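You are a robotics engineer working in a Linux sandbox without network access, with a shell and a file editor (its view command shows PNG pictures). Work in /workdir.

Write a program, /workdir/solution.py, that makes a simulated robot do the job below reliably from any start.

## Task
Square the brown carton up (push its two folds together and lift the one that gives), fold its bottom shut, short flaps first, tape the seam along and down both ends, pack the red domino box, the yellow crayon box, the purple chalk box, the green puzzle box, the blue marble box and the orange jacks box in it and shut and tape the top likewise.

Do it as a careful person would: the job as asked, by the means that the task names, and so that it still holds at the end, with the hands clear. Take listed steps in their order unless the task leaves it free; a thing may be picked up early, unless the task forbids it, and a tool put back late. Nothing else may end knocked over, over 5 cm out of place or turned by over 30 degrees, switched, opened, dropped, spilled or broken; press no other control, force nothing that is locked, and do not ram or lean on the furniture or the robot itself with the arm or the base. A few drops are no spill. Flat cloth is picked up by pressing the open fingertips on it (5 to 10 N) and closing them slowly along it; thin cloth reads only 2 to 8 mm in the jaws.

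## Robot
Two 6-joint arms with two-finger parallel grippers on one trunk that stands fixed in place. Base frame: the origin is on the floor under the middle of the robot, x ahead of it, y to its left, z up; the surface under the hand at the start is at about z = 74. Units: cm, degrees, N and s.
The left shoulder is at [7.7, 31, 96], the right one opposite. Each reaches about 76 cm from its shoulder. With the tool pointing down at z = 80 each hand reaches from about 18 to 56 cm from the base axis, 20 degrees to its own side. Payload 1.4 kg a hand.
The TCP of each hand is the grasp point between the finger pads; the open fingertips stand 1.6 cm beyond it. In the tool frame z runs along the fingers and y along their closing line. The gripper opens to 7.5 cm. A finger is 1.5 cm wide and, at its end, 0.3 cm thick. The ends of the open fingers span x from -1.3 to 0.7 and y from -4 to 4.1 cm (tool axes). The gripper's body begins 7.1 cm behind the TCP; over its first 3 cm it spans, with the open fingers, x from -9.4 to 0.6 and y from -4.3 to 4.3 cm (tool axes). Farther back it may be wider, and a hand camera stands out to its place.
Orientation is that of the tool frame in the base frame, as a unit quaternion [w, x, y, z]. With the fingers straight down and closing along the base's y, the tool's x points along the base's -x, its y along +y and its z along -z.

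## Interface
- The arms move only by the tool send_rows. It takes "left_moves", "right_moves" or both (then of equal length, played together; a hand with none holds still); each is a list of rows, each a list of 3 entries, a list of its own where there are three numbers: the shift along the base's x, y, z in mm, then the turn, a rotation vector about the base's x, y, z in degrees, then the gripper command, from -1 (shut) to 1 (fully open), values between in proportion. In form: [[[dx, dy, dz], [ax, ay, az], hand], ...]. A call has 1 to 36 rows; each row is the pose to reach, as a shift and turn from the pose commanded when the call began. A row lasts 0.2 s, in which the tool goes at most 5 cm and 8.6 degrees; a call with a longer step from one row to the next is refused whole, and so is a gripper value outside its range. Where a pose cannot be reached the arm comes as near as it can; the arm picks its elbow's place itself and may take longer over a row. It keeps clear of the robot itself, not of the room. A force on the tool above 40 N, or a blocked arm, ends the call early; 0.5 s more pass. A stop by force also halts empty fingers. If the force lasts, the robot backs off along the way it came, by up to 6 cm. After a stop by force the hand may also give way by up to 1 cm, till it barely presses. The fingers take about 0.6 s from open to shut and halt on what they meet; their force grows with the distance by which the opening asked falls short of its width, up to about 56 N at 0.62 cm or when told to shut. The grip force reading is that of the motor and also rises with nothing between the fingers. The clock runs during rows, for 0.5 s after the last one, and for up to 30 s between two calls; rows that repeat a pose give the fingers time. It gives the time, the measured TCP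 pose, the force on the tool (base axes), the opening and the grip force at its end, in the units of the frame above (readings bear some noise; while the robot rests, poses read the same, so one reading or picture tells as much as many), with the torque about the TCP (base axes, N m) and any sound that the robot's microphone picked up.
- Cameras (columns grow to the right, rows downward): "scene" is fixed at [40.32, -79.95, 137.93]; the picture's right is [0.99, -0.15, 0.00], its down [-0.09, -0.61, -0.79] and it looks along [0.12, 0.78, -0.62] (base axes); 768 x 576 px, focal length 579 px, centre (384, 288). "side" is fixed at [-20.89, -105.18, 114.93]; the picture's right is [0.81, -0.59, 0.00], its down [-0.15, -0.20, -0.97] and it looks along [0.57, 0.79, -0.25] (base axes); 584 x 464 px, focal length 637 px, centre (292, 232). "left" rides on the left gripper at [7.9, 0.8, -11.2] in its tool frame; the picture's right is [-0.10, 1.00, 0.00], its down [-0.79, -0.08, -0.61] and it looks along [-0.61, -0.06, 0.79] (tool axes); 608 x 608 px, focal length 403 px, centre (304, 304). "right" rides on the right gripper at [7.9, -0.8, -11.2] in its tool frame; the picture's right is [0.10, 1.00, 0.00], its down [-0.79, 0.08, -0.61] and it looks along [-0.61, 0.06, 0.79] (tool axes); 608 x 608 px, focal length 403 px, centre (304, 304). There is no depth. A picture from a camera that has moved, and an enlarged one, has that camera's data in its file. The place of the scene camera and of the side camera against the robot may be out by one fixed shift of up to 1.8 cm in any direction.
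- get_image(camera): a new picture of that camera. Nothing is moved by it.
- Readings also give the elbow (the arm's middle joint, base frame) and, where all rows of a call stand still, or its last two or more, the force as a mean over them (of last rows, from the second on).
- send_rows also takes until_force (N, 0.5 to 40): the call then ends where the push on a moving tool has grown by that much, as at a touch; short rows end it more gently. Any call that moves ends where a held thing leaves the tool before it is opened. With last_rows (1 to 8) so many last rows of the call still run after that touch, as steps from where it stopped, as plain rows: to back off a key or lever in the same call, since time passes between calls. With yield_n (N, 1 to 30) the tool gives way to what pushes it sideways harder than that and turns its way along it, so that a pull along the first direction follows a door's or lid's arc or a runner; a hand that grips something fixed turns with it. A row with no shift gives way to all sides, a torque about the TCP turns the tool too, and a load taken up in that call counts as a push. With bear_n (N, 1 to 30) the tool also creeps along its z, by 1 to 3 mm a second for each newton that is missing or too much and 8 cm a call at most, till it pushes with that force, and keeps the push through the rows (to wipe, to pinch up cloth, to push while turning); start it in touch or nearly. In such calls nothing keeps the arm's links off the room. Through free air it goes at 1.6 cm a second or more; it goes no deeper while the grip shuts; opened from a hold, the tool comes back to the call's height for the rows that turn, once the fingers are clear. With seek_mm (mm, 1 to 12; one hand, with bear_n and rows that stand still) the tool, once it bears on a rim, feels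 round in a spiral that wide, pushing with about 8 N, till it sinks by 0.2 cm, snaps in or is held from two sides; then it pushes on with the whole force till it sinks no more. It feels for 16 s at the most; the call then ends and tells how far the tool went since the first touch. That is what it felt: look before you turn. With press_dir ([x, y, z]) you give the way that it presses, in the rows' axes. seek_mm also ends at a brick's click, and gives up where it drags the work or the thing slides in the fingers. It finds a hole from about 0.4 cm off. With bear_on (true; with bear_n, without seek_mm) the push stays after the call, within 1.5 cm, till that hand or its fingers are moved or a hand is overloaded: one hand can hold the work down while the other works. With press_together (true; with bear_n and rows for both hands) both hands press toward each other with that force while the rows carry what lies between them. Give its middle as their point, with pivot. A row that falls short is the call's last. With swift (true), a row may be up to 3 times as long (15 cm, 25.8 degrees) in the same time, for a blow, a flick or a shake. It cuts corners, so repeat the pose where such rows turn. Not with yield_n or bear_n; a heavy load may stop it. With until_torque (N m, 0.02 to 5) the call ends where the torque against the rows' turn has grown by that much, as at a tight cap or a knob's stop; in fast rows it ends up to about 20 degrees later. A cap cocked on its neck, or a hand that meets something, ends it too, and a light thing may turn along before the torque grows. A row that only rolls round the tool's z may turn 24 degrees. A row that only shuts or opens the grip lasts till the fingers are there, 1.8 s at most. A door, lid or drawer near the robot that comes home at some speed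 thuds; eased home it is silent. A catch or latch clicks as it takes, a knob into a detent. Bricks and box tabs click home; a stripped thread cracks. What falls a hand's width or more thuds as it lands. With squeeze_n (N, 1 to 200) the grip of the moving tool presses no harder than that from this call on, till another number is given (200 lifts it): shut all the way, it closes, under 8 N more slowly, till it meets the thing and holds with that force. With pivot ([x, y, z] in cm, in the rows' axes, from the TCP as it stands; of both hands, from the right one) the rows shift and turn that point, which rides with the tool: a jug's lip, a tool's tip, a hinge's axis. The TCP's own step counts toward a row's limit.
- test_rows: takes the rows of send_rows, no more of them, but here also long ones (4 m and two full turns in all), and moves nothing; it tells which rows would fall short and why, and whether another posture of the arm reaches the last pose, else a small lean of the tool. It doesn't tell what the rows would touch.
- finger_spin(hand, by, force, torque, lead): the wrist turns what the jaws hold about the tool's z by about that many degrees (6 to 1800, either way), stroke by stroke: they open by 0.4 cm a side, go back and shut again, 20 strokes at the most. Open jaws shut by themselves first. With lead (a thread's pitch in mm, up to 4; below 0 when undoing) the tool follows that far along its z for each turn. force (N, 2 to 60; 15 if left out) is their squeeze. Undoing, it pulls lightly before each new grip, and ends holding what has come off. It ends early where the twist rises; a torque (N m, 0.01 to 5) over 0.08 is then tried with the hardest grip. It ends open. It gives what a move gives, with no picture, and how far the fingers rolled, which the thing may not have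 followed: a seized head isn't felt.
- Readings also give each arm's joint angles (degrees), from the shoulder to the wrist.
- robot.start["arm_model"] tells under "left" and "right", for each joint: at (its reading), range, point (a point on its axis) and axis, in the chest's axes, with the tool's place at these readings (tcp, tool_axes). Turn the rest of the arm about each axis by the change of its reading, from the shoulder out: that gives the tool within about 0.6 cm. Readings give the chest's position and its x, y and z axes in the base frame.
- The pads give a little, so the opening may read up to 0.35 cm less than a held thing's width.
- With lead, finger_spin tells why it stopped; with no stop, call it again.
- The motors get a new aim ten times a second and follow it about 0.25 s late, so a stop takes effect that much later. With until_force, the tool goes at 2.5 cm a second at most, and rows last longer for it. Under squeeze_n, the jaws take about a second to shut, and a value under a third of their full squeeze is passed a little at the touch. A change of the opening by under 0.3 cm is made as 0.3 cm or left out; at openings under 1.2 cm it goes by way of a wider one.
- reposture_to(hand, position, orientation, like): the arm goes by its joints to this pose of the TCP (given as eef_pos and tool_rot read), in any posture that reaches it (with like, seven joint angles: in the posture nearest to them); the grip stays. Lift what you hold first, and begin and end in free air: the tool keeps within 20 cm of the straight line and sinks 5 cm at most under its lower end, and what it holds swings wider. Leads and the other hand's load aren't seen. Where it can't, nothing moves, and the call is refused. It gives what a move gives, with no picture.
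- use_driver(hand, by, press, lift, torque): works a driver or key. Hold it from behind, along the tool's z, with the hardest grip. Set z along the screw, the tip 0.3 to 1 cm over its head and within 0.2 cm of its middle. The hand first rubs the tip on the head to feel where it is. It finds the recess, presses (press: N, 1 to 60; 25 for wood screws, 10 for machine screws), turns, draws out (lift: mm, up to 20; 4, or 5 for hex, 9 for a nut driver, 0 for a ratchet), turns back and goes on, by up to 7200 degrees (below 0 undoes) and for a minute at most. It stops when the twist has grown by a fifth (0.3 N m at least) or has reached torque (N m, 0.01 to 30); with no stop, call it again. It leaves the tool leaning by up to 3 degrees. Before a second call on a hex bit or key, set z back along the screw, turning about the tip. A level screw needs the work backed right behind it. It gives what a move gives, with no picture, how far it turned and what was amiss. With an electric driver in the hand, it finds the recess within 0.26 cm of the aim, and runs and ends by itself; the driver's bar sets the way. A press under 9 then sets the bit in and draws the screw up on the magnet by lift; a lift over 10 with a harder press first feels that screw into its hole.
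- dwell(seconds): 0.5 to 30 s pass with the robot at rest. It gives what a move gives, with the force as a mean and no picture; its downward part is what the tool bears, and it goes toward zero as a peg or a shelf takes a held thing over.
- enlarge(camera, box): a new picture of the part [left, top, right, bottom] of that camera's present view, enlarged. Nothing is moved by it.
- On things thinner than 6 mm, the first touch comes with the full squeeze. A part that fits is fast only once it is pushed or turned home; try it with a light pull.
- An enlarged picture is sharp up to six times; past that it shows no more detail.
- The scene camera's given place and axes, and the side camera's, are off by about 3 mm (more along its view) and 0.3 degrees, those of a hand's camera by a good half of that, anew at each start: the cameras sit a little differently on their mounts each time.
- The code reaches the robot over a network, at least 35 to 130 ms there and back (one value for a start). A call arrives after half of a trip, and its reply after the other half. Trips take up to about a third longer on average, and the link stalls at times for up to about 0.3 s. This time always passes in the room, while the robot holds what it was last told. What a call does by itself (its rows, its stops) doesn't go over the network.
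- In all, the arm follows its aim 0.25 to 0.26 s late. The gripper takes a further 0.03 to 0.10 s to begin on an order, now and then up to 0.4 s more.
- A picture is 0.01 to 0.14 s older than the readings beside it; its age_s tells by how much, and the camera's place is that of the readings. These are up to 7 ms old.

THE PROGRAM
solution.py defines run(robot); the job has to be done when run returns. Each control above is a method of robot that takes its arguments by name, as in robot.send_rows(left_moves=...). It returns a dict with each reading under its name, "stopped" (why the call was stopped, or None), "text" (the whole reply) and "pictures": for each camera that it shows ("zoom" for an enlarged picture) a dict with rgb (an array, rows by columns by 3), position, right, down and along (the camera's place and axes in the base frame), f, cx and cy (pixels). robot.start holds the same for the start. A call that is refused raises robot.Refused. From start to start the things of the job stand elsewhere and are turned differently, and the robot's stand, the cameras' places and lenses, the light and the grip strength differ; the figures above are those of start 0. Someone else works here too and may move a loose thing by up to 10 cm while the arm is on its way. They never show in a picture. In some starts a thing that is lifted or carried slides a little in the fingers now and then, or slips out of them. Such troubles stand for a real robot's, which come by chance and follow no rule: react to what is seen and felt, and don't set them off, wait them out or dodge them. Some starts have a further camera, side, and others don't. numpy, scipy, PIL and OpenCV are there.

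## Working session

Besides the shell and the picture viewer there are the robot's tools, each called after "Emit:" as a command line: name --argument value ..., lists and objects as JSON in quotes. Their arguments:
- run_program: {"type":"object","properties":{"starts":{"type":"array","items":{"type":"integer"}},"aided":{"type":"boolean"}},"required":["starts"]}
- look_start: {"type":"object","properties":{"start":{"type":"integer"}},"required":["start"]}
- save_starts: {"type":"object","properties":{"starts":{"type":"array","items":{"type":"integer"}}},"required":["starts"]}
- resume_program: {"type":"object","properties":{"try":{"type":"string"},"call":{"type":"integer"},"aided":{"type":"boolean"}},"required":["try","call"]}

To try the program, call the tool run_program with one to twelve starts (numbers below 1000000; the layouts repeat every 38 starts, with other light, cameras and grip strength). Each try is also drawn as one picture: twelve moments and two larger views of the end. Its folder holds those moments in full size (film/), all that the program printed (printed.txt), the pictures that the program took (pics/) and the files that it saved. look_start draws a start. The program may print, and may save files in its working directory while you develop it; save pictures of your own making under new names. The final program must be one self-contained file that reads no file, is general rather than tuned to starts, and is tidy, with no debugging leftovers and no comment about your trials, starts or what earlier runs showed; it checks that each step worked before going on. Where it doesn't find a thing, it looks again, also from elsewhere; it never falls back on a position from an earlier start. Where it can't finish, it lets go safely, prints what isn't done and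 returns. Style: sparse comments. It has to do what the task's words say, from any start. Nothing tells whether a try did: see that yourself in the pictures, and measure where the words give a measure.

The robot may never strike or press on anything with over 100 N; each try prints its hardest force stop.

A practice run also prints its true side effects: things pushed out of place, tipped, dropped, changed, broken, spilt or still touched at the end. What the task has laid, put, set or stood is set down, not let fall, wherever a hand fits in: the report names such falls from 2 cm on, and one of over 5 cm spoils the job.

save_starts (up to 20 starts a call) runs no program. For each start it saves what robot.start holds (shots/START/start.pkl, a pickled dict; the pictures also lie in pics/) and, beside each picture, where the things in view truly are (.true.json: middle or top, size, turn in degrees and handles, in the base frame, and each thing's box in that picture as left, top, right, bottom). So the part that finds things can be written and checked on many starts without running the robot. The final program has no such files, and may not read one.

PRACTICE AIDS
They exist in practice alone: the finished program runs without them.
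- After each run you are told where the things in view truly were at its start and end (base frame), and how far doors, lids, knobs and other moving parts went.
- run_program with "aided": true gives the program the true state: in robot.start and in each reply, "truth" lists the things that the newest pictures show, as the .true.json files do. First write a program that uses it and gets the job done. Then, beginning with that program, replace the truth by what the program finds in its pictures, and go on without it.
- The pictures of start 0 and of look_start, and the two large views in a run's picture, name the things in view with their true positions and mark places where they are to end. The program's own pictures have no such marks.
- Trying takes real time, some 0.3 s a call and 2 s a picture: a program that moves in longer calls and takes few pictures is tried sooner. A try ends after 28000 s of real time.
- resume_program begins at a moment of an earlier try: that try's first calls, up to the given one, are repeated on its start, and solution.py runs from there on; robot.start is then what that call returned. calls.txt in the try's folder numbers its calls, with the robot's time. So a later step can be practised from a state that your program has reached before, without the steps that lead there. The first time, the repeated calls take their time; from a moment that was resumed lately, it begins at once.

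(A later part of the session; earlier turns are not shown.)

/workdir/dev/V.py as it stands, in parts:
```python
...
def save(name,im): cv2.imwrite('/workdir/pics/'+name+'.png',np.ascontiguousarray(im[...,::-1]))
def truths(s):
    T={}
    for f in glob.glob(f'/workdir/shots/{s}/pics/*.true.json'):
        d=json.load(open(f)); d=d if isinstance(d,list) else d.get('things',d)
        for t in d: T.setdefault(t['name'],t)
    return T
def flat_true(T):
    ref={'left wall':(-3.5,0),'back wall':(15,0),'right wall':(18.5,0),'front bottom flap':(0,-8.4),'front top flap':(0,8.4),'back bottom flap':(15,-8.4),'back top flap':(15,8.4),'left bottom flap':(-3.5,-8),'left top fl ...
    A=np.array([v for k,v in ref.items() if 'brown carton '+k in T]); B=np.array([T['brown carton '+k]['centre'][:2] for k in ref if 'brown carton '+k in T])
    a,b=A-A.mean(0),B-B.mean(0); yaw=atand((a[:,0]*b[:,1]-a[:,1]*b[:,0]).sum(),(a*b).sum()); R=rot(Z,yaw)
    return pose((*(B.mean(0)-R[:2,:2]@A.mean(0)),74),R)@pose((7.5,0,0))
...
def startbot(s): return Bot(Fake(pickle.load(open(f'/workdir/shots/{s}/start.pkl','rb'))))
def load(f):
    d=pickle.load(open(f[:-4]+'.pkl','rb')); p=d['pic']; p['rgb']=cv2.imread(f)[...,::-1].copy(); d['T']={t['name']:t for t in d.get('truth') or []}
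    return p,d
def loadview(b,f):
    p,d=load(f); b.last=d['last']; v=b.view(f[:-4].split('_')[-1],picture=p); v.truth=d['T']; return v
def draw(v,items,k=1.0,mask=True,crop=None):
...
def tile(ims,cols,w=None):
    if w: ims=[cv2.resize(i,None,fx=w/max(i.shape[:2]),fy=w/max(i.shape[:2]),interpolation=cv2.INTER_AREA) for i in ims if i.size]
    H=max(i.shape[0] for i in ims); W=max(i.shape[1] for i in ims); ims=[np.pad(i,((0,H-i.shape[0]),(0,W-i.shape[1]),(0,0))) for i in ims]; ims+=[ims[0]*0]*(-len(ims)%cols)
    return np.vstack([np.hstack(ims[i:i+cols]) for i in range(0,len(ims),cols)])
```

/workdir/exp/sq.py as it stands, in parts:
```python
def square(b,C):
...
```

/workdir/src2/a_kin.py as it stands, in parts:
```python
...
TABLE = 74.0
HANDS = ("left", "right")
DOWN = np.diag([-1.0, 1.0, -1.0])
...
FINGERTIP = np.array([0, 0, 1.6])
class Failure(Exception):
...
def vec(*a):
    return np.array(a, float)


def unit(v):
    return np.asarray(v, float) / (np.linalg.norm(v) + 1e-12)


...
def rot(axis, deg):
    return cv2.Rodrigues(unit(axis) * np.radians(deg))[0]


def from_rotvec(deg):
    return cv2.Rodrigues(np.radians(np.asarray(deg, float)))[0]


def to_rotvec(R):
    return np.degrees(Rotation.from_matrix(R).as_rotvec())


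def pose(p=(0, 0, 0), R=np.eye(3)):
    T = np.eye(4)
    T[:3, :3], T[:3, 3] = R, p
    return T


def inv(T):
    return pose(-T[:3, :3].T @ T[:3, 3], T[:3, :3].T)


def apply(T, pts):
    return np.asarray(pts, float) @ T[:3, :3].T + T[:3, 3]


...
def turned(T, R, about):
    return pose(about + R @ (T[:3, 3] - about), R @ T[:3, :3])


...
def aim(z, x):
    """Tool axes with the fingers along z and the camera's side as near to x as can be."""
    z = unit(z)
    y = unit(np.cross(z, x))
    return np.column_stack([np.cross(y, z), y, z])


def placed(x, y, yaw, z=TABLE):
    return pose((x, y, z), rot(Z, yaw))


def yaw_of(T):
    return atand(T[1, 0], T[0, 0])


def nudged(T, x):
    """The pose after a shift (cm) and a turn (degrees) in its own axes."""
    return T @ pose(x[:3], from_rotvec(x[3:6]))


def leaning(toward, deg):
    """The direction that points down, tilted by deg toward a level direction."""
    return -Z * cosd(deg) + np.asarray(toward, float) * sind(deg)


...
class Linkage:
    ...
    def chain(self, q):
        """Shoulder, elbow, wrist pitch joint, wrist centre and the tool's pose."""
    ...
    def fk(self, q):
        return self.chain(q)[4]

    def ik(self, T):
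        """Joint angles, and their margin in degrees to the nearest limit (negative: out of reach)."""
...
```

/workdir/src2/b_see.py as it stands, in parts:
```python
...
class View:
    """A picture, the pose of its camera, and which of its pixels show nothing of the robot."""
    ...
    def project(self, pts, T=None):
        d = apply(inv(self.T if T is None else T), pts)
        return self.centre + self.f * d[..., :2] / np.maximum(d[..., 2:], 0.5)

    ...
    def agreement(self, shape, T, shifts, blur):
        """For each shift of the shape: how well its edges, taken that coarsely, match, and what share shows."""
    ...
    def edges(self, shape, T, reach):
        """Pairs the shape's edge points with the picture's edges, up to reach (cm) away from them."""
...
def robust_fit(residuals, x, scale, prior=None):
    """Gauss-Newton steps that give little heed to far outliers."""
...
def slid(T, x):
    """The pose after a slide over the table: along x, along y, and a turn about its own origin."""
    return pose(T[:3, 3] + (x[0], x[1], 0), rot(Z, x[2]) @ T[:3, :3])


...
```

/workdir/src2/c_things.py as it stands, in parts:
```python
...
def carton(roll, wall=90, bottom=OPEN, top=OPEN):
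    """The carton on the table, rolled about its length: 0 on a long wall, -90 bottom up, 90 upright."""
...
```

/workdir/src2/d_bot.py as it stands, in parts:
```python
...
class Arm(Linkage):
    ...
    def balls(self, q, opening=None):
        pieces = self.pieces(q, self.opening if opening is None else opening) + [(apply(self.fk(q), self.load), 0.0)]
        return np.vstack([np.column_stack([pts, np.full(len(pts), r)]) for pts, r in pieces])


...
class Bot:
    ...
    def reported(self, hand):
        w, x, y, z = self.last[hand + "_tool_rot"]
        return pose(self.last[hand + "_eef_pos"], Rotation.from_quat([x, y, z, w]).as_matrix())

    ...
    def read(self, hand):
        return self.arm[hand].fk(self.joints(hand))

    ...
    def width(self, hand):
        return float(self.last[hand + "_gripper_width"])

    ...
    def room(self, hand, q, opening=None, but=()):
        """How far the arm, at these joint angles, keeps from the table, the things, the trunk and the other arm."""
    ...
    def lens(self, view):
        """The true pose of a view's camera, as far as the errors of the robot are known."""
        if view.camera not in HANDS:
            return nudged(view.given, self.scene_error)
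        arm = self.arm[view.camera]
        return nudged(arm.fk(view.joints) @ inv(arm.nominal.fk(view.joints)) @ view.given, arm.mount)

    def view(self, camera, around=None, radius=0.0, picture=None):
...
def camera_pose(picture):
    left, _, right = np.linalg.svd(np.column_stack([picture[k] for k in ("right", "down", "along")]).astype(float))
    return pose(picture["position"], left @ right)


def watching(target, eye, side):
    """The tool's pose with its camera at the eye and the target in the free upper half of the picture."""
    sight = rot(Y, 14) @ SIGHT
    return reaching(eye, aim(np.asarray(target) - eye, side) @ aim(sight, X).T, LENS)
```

```bash
cd /workdir; cat > src2/e_cal.py <<'EOF'


# ---------------------------------------------------------------- calibration

FLAT = carton(0, wall=2)
ARM_DOUBT = vec(0.6, 0.6, 0.6, 2.5, 2.5, 2.5, 0.9, 0.9, 0.9, 0.15, 0.15, 0.15, 0.2, 0.2, 0.2)
SCENE_DOUBT = vec(1.0, 1.0, 1.0, 0.3, 0.3, 0.3)


def difference(A, B):
    D = inv(A) @ B
    return np.concatenate([D[:3, 3], to_rotvec(D[:3, :3])])


def resect(view, shape, T, swing):
    """Fits the view's camera to a thing at T. Returns the fit's covariance, or None if the thing isn't there."""
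    sight = T[:3, 3] - view.T[:3, 3]
    grid = np.radians(np.arange(-swing, swing + 0.1)) * np.linalg.norm(sight)
    shifts = (grid[:, None, None] * view.T[:3, 0] + grid[:, None] * view.T[:3, 1]).reshape(-1, 3)
    rolls = np.arange(-(swing // 2), swing // 2 + 1) * 2.0
    scores = np.array([view.agreement(shape, turned(T, rot(sight, r), T[:3, 3]), shifts, 0.8)[0] for r in rolls])
    i, k = np.unravel_index(scores.argmax(), scores.shape)
    R = from_rotvec(np.degrees(np.cross(unit(sight), unit(sight + shifts[k])))) @ rot(sight, rolls[i])
    start, x = pose(view.T[:3, 3], R.T @ view.T[:3, :3]), np.zeros(6)
    scale = np.linalg.norm(sight) / view.f
    for reach in (1.2, 0.8, 0.5, 0.3, 0.2, 0.15):
        view.T = nudged(start, x)
        p, at, normal, count = view.edges(shape, T, reach)

        def misses(x):
            return ((view.project(apply(T, p), nudged(start, x)) - at) * normal).sum(1) * scale

        x, H = robust_fit(misses, x, reach / 2.5, vec(5, 5, 5, 30, 30, 30))
    view.T = nudged(start, x)
    good = (np.abs(misses(x)) < 0.1).sum()
    return 0.15 ** 2 * np.linalg.inv(H) if good > max(60, 0.5 * count) else None


def viewpoints(bot, hand, target, count):
    """Poses from which the hand sees the target, with joint angles as unlike as can be."""
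    arm, random, found = bot.arm[hand], np.random.default_rng(0), []
    for _ in range(1500):
        eye = target + random.uniform((-28, -28, 24), (14, 28, 44))
        T = watching(target, eye, random.normal(size=3))
        q, margin = arm.ik(T)
        if margin > 10 and abs(q[4] - 90) < 60 and arm.balls(q)[:, 2].min() > TABLE + 12 and T[0, 3] < 58:
            if arm.chain(q)[3][0] > 20 and bot.room(hand, q) > 6:
                found.append(q)
        if len(found) == 90:
            break
    if len(found) < count:
        raise Failure(f"the {hand} hand cannot get a look at the carton")
    found = np.array(found)
    chosen = [found[found[:, 5].argmin()]]
    while len(chosen) < count:
        apart = np.linalg.norm((found[:, None] - chosen) * (1.5, 1, 1, 1, 1, 0.6), axis=2).min(1)
        chosen.append(found[apart.argmax()])
    return [arm.fk(q) for q in sorted(chosen, key=lambda q: q[5])]


def adjust(bot, fits, T):
    """Finds the errors of arms and cameras from views fitted to a thing at T; gives its pose and the views' misfits."""
    slack = {True: vec(0.08, 0.08, 0.08, 0.13, 0.13, 0.13), False: vec(0.05, 0.05, 0.05, 0.02, 0.02, 0.02)}
    weights = [np.linalg.inv(np.linalg.cholesky(cov + np.diag(slack[v.camera in HANDS] ** 2))) for v, cov in fits]
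    doubt = np.concatenate([(5, 5, 10), SCENE_DOUBT, ARM_DOUBT, ARM_DOUBT])

    def misfits(x):
        bot.scene_error = x[3:9]
        for arm, part in zip(bot.arm.values(), x[9:].reshape(2, -1)):
            arm.offset, arm.shift, arm.mount = np.split(part, (6, 9))
        moved = T @ inv(slid(T, x))
        return np.array([w @ difference(v.T, moved @ bot.lens(v)) for (v, _), w in zip(fits, weights)])

    x = least_squares(lambda x: np.concatenate([misfits(x).ravel(), x / doubt]), 0 * doubt, x_scale=doubt,
                      loss="soft_l1", f_scale=2.0, diff_step=None, max_nfev=25).x
    return slid(T, x), np.linalg.norm(misfits(x), axis=1)
EOF
cat > /tmp/t2.py <<'EOF'
exec(open('/workdir/dev/V.py').read())
for s in (8,17,22):
    b=startbot(s); C=flat_true(truths(s)); t0=time.time(); fits=[]
    for f in sorted(glob.glob(f'/workdir/runs/046_start{s}/s*_cal_*.png'))+glob.glob(f'/workdir/runs/046_start{s}/s*zoom_scene.png'):
        v=loadview(b,f); cov=resect(v,FLAT,C,6 if v.camera in HANDS else 2)
        if cov is None: print('bad',f)
        else: fits.append((v,cov))
    t1=time.time(); T,m=adjust(b,fits,C); print(s,t1-t0,time.time()-t1,difference(C,T),m.round(1)); print(' scene',b.scene_error)
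    import copy; ref=copy.deepcopy(b.arm); Tref=T; sref=b.lens(fits[-1][0])
    pickle.dump(({h:(a.offset,a.shift,a.mount) for h,a in b.arm.items()},b.scene_error,T@inv(C)),open(f'/tmp/cal{s}.pkl','wb'))
    for h,a in b.arm.items(): print(' ',h,a.offset,a.shift,a.mount)
    tests={'left':[pose((44,0,76),aim(leaning(-Y,36),-X)),pose((44,-5,94),aim(leaning(-Y,74),Y)),pose((55,30,76),aim(leaning(X,30),-X)),pose((35,10,76),rot(Z,80)@DOWN)],
           'right':[pose((44,-41,76),aim(leaning(-Y,28),-X)),pose((42,-25,105),aim(leaning(X,75),-X)),pose((42,-60,76),aim(leaning(X,15),X+Y)),pose((44,-13,78),aim(-Z,-Y))]}
    rng=np.random.default_rng(0)
    for n in (5,8):
        E=[]
        for k in range(4):
            idx=list(rng.choice(15,n,replace=False))+list(16+rng.choice(14,n,replace=False))+[len(fits)-1]
            T,m=adjust(b,[fits[i] for i in idx],C)
            E.append([np.linalg.norm(apply(inv(T)@b.arm[h].fk(ref[h].ik(U)[0]),FINGERTIP)-apply(inv(Tref)@U,FINGERTIP)) for h in HANDS for U in tests[h]])
        print(' n',n,np.sqrt(np.mean(np.square(E),0)))
EOF
python3 /tmp/t2.py
```

```text
8 3.1668028831481934 2.7041356563568115 [-0.09 -0.06  0.    0.    0.   -0.08] [1.3 4.8 3.1 5.9 3.  3.5 3.  3.1 5.8 2.1 2.3 2.8 2.4 5.3 1.4 2.9 2.4 1.6 1.4 2.3 2.3 1.5 2.6 2.8 2.4 1.7 2.3 2.1 2.9 6.7 1.9 5.8 0.5]
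 scene [-0.7  -0.4  -0.66 -0.02 -0.2   0.21]
  left [-0.64  0.49  0.26  2.72  0.45  1.62] [ 0.41 -0.15 -0.21] [0.04 0.26 0.01 0.16 0.26 0.14]
  right [-0.26 -0.66  0.76 -0.25 -0.14 -1.88] [ 0.17  0.28 -0.04] [ 0.2  -0.05 -0.2  -0.07  0.07 -0.04]
 n 5 [0.15 0.17 0.3  0.26 0.1  0.2  0.17 0.17]
 n 8 [0.1  0.1  0.17 0.13 0.1  0.1  0.15 0.09]
bad /workdir/runs/046_start17/s021_cal_right.png
bad /workdir/runs/046_start17/s024_cal_right.png
bad /workdir/runs/046_start17/s036_cal_right.png
17 2.8424718379974365 2.4216151237487793 [-0.28 -0.67  0.    0.    0.    0.18] [3.4 1.1 2.  0.8 1.3 2.8 2.1 0.6 2.6 7.5 1.8 1.3 5.1 1.6 1.8 1.9 1.4 1.4 1.6 1.8 2.8 2.9 3.1 2.3 1.6 2.6 2.9 3.7 2.5 0.3]
 scene [-0.9  -0.46 -0.58  0.05 -0.09 -0.15]
  left [ 0.15  0.03  0.25  2.58  2.39 -1.12] [-0.1  -0.12 -0.33] [ 0.1   0.04 -0.05  0.16  0.23  0.12]
  right [-0.35 -0.75  1.1   2.75 -0.86  3.58] [ 0.88  0.03 -0.08] [-0.14  0.   -0.03 -0.04 -0.1   0.01]
 n 5 [0.29 0.25 0.44 0.33 0.2  0.25 0.24 0.24]
 n 8 [0.27 0.25 0.41 0.32 0.08 0.08 0.12 0.1 ]
bad /workdir/runs/046_start22/s022_cal_right.png
bad /workdir/runs/046_start22/s027_cal_right.png
bad /workdir/runs/046_start22/s004_zoom_scene.png
22 3.0520200729370117 3.1683340072631836 [-0.6   0.64  0.    0.    0.    0.44] [0.9 2.8 1.9 0.9 2.  1.8 1.9 1.7 3.9 1.9 2.6 1.5 1.3 1.3 3.  1.5 1.8 2.  1.  1.9 1.1 1.4 2.8 2.7 1.3 2.2 2.3 5.2 3.8 1.5]
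 scene [ 0. -0.  0.  0.  0.  0.]
  left [-0.57  0.41 -0.18  3.12  1.75 -1.79] [ 0.81 -0.45 -0.52] [-0.19 -0.03  0.16 -0.15  0.19  0.27]
  right [-0.18 -0.11  0.55 -4.43 -0.32  0.29] [-0.84  0.43  0.36] [ 0.03  0.06 -0.22 -0.06 -0.1  -0.09]
 n 5 [0.16 0.19 0.25 0.14 0.15 0.25 0.25 0.21]
 n 8 [0.09 0.06 0.18 0.12 0.09 0.09 0.13 0.1 ]
```

```bash
cd /workdir; cat > /tmp/t3.py <<'EOF'
exec(open('/workdir/dev/V.py').read())
ims=[]
for s,n in ((22,'s004_zoom_scene'),(22,'s022_cal_right'),(17,'s021_cal_right'),(17,'s014_cal_left'),(8,'s035_cal_right'),(8,'s004_zoom_scene')):
    b=startbot(s); C=flat_true(truths(s)); f=f'/workdir/runs/046_start{s}/{n}.png'
    if not os.path.exists(f): f=glob.glob(f[:f.rindex('/')+5]+'*.png')[0]
    v=loadview(b,f); cov=resect(v,FLAT,C,6 if v.camera in HANDS else 2); p,at,nn,c=v.edges(FLAT,C,.15); print(f,c,len(p),cov is None)
    ims.append(draw(v,[(FLAT,C)],1))
save('a',tile(ims,3,520))
EOF
python3 /tmp/t3.py
```

```text
/workdir/runs/046_start22/s004_zoom_scene.png 29 29 True
/workdir/runs/046_start22/s022_cal_right.png 64 60 True
/workdir/runs/046_start17/s021_cal_right.png 77 57 True
/workdir/runs/046_start17/s014_cal_left.png 104 96 False
/workdir/runs/046_start8/s035_cal_right.png 164 155 False
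/workdir/runs/046_start8/s004_zoom_scene.png 219 203 False
```

View /workdir/pics/a.png

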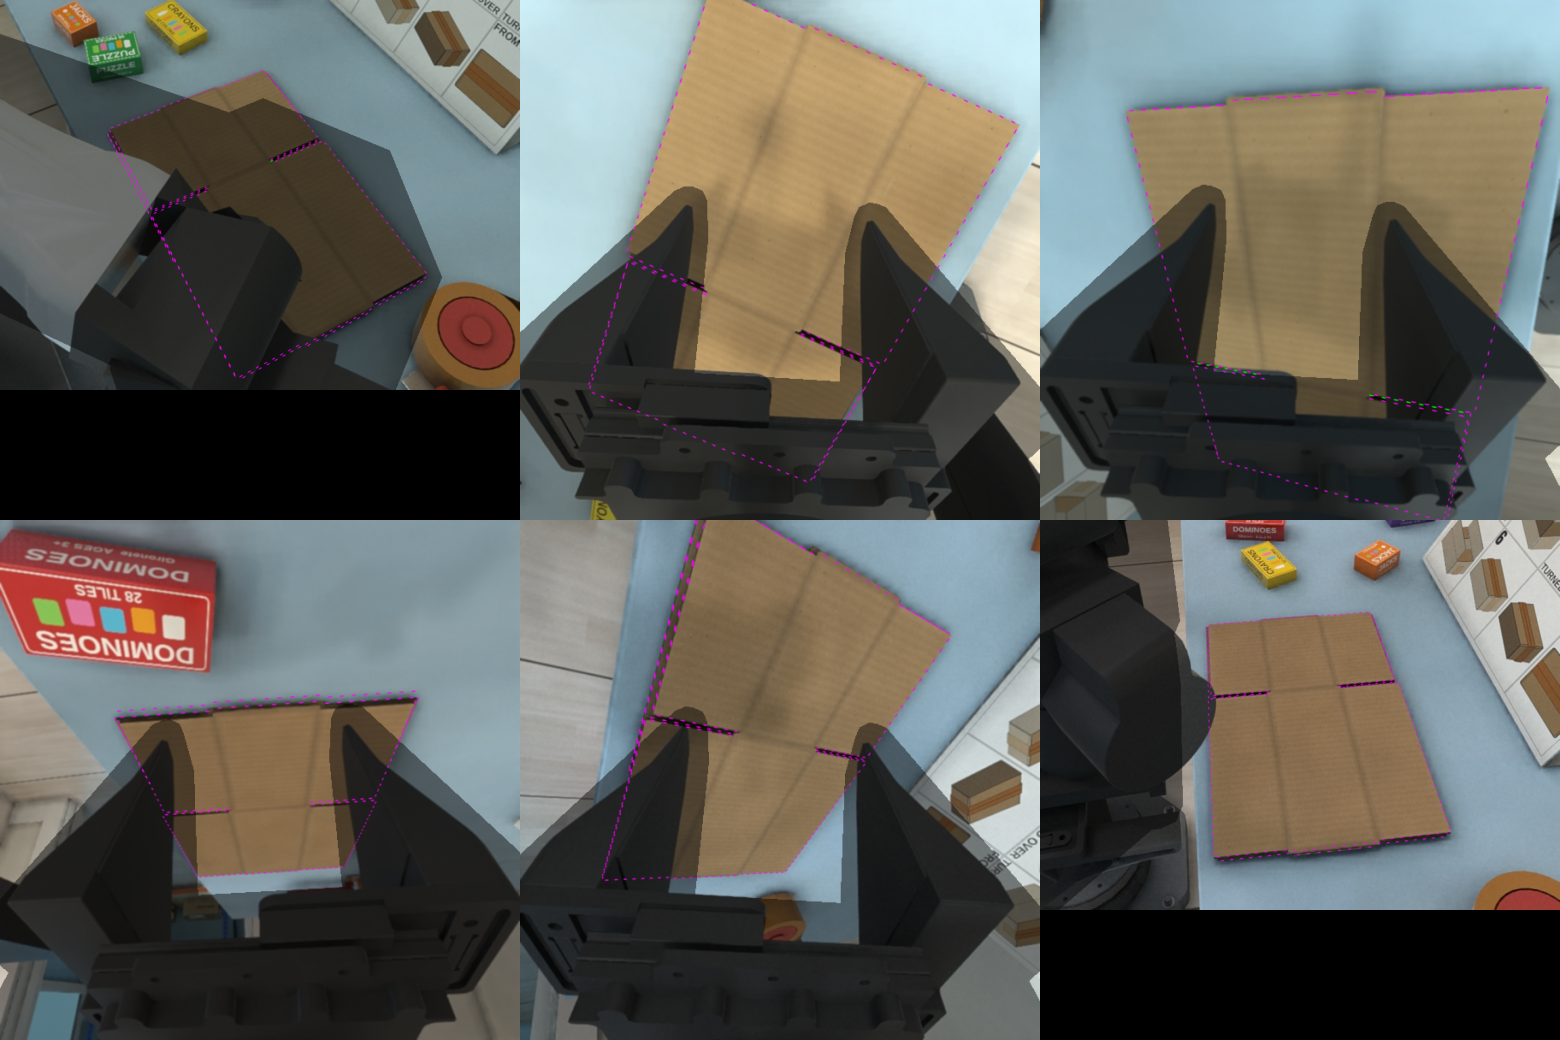

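```bash
cd /workdir; cat > /tmp/t4.py <<'EOF'
exec(open('/workdir/dev/V.py').read())
for s in range(38):
    b=startbot(s); T=truths(s); C=flat_true(T); p=b.scene; v=View(p,camera_pose(p)); H,W=v.free.shape
    ins=lambda q:''.join('+' if 0<u<W and 0<w<H else '-' for u,w in v.project(np.array(q,float)))
    toys=[t['centre'] for k,t in T.items() if k.split()[0] in TOYS]
    print(s,np.round(p['position']).astype(int),round(p['f']),(W,H),'side' if 'side' in b.last['pictures'] else '    ',C[:2,3].round().astype(int),round(yaw_of(C)),ins([(44,-13,74),(44,-13,98),(32,-39,74),(56,-39,74),(50,-58,74),(40,-70,74)]),ins(toys))
print(T.keys()); print([t for k,t in T.items() if 'leaf' in k or 'red' in k])
EOF
python3 /tmp/t4.py
```

```text
0 [ 40 -80 138] 579 (768, 576) side [ 48 -25] -98 ++++-- ++++++
1 [ 28 -70 146] 626 (768, 576) side [ 50 -21] -74 ++++-- ++++++
2 [-13  89 221] 791 (768, 576) side [ 40 -29] -95 ++++++ ++++++
3 [ 30 -74 138] 693 (768, 576) side [ 39 -17] -90 ++++-- ++++++
4 [ 10  50 164] 791 (768, 576) side [ 48 -31] -68 ++++++ ++++-+
5 [  2 -68 141] 736 (768, 576) side [ 44 -24] -67 +++++- ++++++
6 [ 17  58 162] 563 (768, 576) side [ 54 -26] -121 ++++++ ++++++
7 [ 27  59 162] 776 (768, 576) side [ 50 -16] -147 ++++++ ++++++
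8 [ 33 -81 136] 589 (768, 576) side [ 43 -27] -92 ++++-- ++++++
9 [ 49 -78 136] 663 (768, 576) side [ 53 -18] -53 ++++-- ++++++
10 [ 77  60 138] 627 (768, 576) side [ 46 -19] -74 ++++++ ++++++
11 [ 20 -72 144] 754 (768, 576) side [42 -8] -97 ++-+-- ++++++
12 [  -2 -140  187] 791 (768, 576) side [ 49 -34] -67 ++++++ ++++++
13 [ 49  75 162] 748 (768, 576) side [ 43 -17] -90 ++++++ ++++++
14 [ 18 -68 139] 602 (768, 576) side [ 36 -14] -81 ++++-- ++++++
15 [ -3 -95 162] 791 (768, 576) side [ 41 -23] -101 +++++- ++++++
16 [ 12 -74 148] 656 (768, 576) side [ 29 -27] -81 +++++- ++++++
17 [ 34 -76 139] 596 (768, 576) side [ 49 -25] -95 ++++-- ++++++
18 [ 31 -78 138] 602 (768, 576) side [ 51 -23] -117 ++++-- ++++++
19 [ 66  68 159] 760 (768, 576) side [ 39 -22] -90 ++++++ ++++++
20 [ 10  47 169] 755 (768, 576) side [ 48 -19] -32 ++++++ ++++++
21 [ 23 -54 153] 623 (768, 576) side [ 49 -12] -90 ++-+-- ++++++
22 [ 17 -65 147] 563 (768, 576) side [ 44 -26] -92 +++++- ++++++
23 [ 15 -66 145] 660 (768, 576) side [ 54 -20] -72 ++++-- ++++++
24 [ 36 -48 160] 553 (768, 576) side [ 49 -13] -112 ++-+-- ++++++
25 [ 11  52 163] 568 (768, 576) side [ 46 -24] -76 ++++++ ++++++
26 [ 23  57 160] 789 (768, 576) side [ 54 -32] -83 ++++++ ++++++
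27 [ 66  77 144] 732 (768, 576) side [ 35 -22] -93 ++++++ ++++++
28 [ 24  59 168] 786 (768, 576) side [ 48 -16] -105 ++++++ ++++++
29 [ 10 -60 157] 598 (768, 576) side [ 35 -22] -106 +++++- ++++++
30 [ 25 -60 146] 646 (768, 576) side [44 -8] -40 ++-+-- ++++++
31 [ 53 -33 154] 632 (768, 576) side [53 11] -39 ++---- ++++++
32 [ -4 104 217] 791 (768, 576) side [ 50 -19] 3 ++++++ ++++++
33 [  4  30 167] 791 (768, 576) side [ 45 -35] -60 ++++++ ++++++
34 [  2 -68 131] 729 (768, 576) side [ 43 -23] -93 +++++- ++++++
35 [ 16  52 162] 540 (768, 576) side [ 44 -36] -109 ++++++ ++++++
36 [ 10  38 165] 530 (768, 576) side [ 48 -34] -66 ++++++ ++++++
37 [ 29 -77 147] 637 (768, 576) side [ 49 -27] -90 ++++-- ++++++
dict_keys(['red domino box', 'brown carton inside', 'yellow crayon box', 'purple chalk box', 'green puzzle box', 'blue marble box', 'orange jacks box', 'brown carton left bottom flap', 'brown carton front bottom flap', 'brown carton left wall', 'brown carton back bottom flap', 'pink gift tray', 'brown carton right bottom flap', 'brown carton left top flap', 'brown carton back wall', 'brown carton front top flap'])
[{'name': 'red domino box', 'centre': [35.8, 23.1, 75.7], 'size': [10.0, 4.8, 3.4], 'yaw': 4.0, 'tilt': 0, 'foot_top_z': [74.0, 77.4], 'box': [125, 232, 173, 264]}]
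```

```bash
cd /workdir; cat > /tmp/t4.py <<'EOF'
exec(open('/workdir/dev/V.py').read())
for s in range(38):
    T=truths(s); o=[(k,np.round(t['centre'][:2]).astype(int).tolist(),t.get('size')) for k,t in T.items() if not k.startswith('brown carton') and not (k.split()[0] in TOYS and k.endswith('box') and k.split()[1] in('domino','crayon','chalk','puzzle','marble','jacks'))]
    odd=[(k,t['size'],t['tilt']) for k,t in T.items() if k.split()[0] in TOYS and k.endswith('box') and (tuple(t['size'])!=TOYS[k.split()[0]] or t['tilt'])]
    if o or odd: print(s,o,odd)
EOF
python3 /tmp/t4.py; cat dev/layouts.py
```

```text
0 [('pink gift tray', [50, 63], [19.0, 33.6, 5.0])] []
4 [('pink gift tray', [45, 58], [19.0, 33.6, 5.0])] []
12 [('pink gift tray', [55, 53], [19.0, 33.6, 5.0])] []
13 [('pink gift tray', [45, 68], [19.0, 33.6, 5.0])] []
15 [('pink gift tray', [45, 63], [19.0, 33.6, 5.0])] []
16 [('pink gift tray', [40, 63], [19.0, 33.6, 5.0])] []
23 [('pink gift tray', [50, 63], [19.0, 33.6, 5.0])] []
33 [('pink gift tray', [50, 53], [19.0, 33.6, 5.0])] []
35 [('pink gift tray', [45, 53], [19.0, 33.6, 5.0])] []
37 [('pink gift tray', [50, 58], [19.0, 33.6, 5.0])] []
exec(open('/workdir/dev/L.py').read())
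def truths(s):
    T={}
    for f in glob.glob(f'/workdir/shots/{s}/pics/*.true.json'):
        d=json.load(open(f)); d=d if isinstance(d,list) else d.get('things',d)
        for t in d: T.setdefault(t['name'],t)
    return T
def carton_frame(T):
    ref={'left wall':(-3.5,0),'back wall':(15,0),'right wall':(18.5,0),'front bottom flap':(0,-8.4),'front top flap':(0,8.4),'back bottom flap':(15,-8.4),'back top flap':(15,8.4),'left bottom flap':(-3.5,-8),'left top flap':(-3.5,8),'right bottom flap':(18.5,-8),'right top flap':(18.5,8)}
    A=np.array([v for k,v in ref.items() if 'brown carton '+k in T]); B=np.array([T['brown carton '+k]['centre'][:2] for k in ref if 'brown carton '+k in T])
    a,b=A-A.mean(0),B-B.mean(0); yaw=atand((a[:,0]*b[:,1]-a[:,1]*b[:,0]).sum(),(a*b).sum()); R=rot(Z,yaw)
    return pose((*(B.mean(0)-R[:2,:2]@A.mean(0)),74),R)
if __name__=='__main__':
    S=2.0; W=np.zeros((190*5,300*8,3),np.uint8)
    xs=np.arange(100,5,-1/S); ys=np.arange(55,-95,-1/S); Xg,Yg=np.meshgrid(xs,ys,indexing='ij'); Pw=np.stack([Xg,Yg,74+0*Xg],-1)
    for s in range(38):
        d=pickle.load(open(f'/workdir/shots/{s}/start.pkl','rb')); im=np.zeros((190,300,3),np.uint8)+40
        for cam,p in d['pictures'].items():
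            uv=project(p,Pw); w=cv2.remap(p['rgb'],uv[...,0].astype('f4'),uv[...,1].astype('f4'),cv2.INTER_LINEAR).astype(int)
            im[(w[...,2]>w[...,0]*1.15+4)&(w[...,2]>70)]=(120,160,200)
        px=lambda P: np.round(np.c_[(55-P[:,1])*S,(100-P[:,0])*S]).astype('i4')
        T=truths(s); C=carton_frame(T)
        cv2.fillPoly(im,[px(apply(C,[(-11,-12,0),(26,-12,0),(26,12,0),(-11,12,0)]))],(170,120,60))
        for k,t in T.items():
            if 'size' in t and 'carton' not in k:
                L,Wd=t['size'][:2]; P=apply(pose(t['centre'],rot(Z,t['yaw'])),np.array([(-1,-1,0),(1,-1,0),(1,1,0),(-1,1,0)])*(L/2,Wd/2,0))
                cv2.polylines(im,[px(P)],True,(255,255,255) if 'box' not in k else (255,0,0),1+('box' in k))
        for x in (30,50,70): cv2.line(im,(0,int((100-x)*S)),(300,int((100-x)*S)),(255,255,0),1)
        for y in (-30,0,30): cv2.line(im,(int((55-y)*S),0),(int((55-y)*S),190),(255,255,0),1)
        cv2.putText(im,str(s),(3,185),0,.7,(0,255,0),2); im[:,-2:]=0
        W[s//8*190:s//8*190+190,s%8*300:s%8*300+300]=im
    save('a',W)
```

```bash
cd /workdir; ls runs/042_start8/pics | grep -i right | head -20; grep -h GUN runs/042_start8/log.txt; python3 -c "
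import json;print(json.load(open('runs/042_start8/pics/252_right.json')))"; ls runs/042_start8/pics | tail -5;  grep -n "get_image" runs/042_start8/calls.txt | tail -8; ls runs/0{26,27,32,39,40,42,45}_start8/s*.png
```

```text
252_right.json
252_right.png
268_right.json
268_right.png
277_right.json
277_right.png
  GUN [41.7, -63.2, 76.9] -117.0 0
  GUN [41.7, -63.2, 76.9] -116.0 0
{'position': [35.0, -48.69, 104.06], 'right': [0.4147, 0.9099, -0.0085], 'down': [0.7171, -0.3211, 0.6186], 'along': [0.5601, -0.2627, -0.7857], 'f': 403.1, 'cx': 304.0, 'cy': 304.0, 'age_s': 0.099}
311_zoom.png
312_side.json
312_side.png
313_scene.json
313_scene.png
266:266 239.1 s get_image
267:267 239.2 s get_image
269:269 241.0 s get_image
270:270 241.1 s get_image
272:272 242.8 s get_image
273:273 242.9 s get_image
275:275 243.2 s get_image
276:276 243.3 s get_image
runs/026_start8/s001_lift_side.png
runs/026_start8/s002_abort_side.png
runs/027_start8/s001_lift_side.png
runs/027_start8/s002_free_side.png
runs/027_start8/s003_short_side.png
runs/027_start8/s004_short2_scene.png
runs/027_start8/s005_long_side.png
runs/032_start8/s003_short_side.png
runs/032_start8/s004_straddle_scene.png
runs/032_start8/s005_pinch_scene.png
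runs/039_start8/s004_held_side.png
runs/039_start8/s005_held_scene.png
runs/039_start8/s006_abort_side.png
runs/040_start8/s004_held_side.png
runs/040_start8/s005_held_scene.png
runs/042_start8/s006_near_side.png
runs/042_start8/s007_on_side.png
runs/042_start8/s008_up_side.png
runs/042_start8/s009_top_side.png
runs/045_start8/s006_strip_side.png
runs/045_start8/s007_t1_scene.png
runs/045_start8/s008_t2_scene.png
```

```bash
cd /workdir; head -3 runs/042_start8/log.txt | cut -c1-200; cat >> dev/V.py <<'EOF'
def calibrated(s):
    b=startbot(s); a,b.scene_error,b.G=pickle.load(open(f'/tmp/cal{s}.pkl','rb'))
    for h in a: b.arm[h].offset,b.arm[h].shift,b.arm[h].mount=a[h]
    return b
def jsonview(b,f,h,w=7.5):
    p=json.load(open(f[:-4]+'.json')); p['rgb']=cv2.imread(f)[...,::-1].copy()
    if h in HANDS:
        st=b.robot.start; b.last=st; M=inv(b.reported(h))@camera_pose(st['pictures'][h]); T=camera_pose(p)@inv(M); x,y,z,ww=Rotation.from_matrix(T[:3,:3]).as_quat()
        b.last={**st,h+'_eef_pos':T[:3,3],h+'_tool_rot':[ww,x,y,z],h+'_gripper_width':w}
    return b.view(h,picture=p)
EOF
cat > /tmp/t5.py <<'EOF'
exec(open('/workdir/dev/V.py').read())
b=calibrated(8); ims=[]
for n,G in ((252,placed(53.3,-58.1,-13)),(268,placed(41.7,-63.2,-117)),(277,placed(41.7,-63.2,-116))):
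    v=jsonview(b,f'/workdir/runs/042_start8/pics/{n}_right.png','right',7.5 if n<277 else 3); ims.append(draw(v,[(GUN,b.G@G)],1.3,mask=False))
save('a',tile(ims,3))
EOF
python3 /tmp/t5.py
```

```text
  no gun
  GUN [41.7, -63.2, 76.9] -117.0 0
  GUN [41.7, -63.2, 76.9] -116.0 0
```

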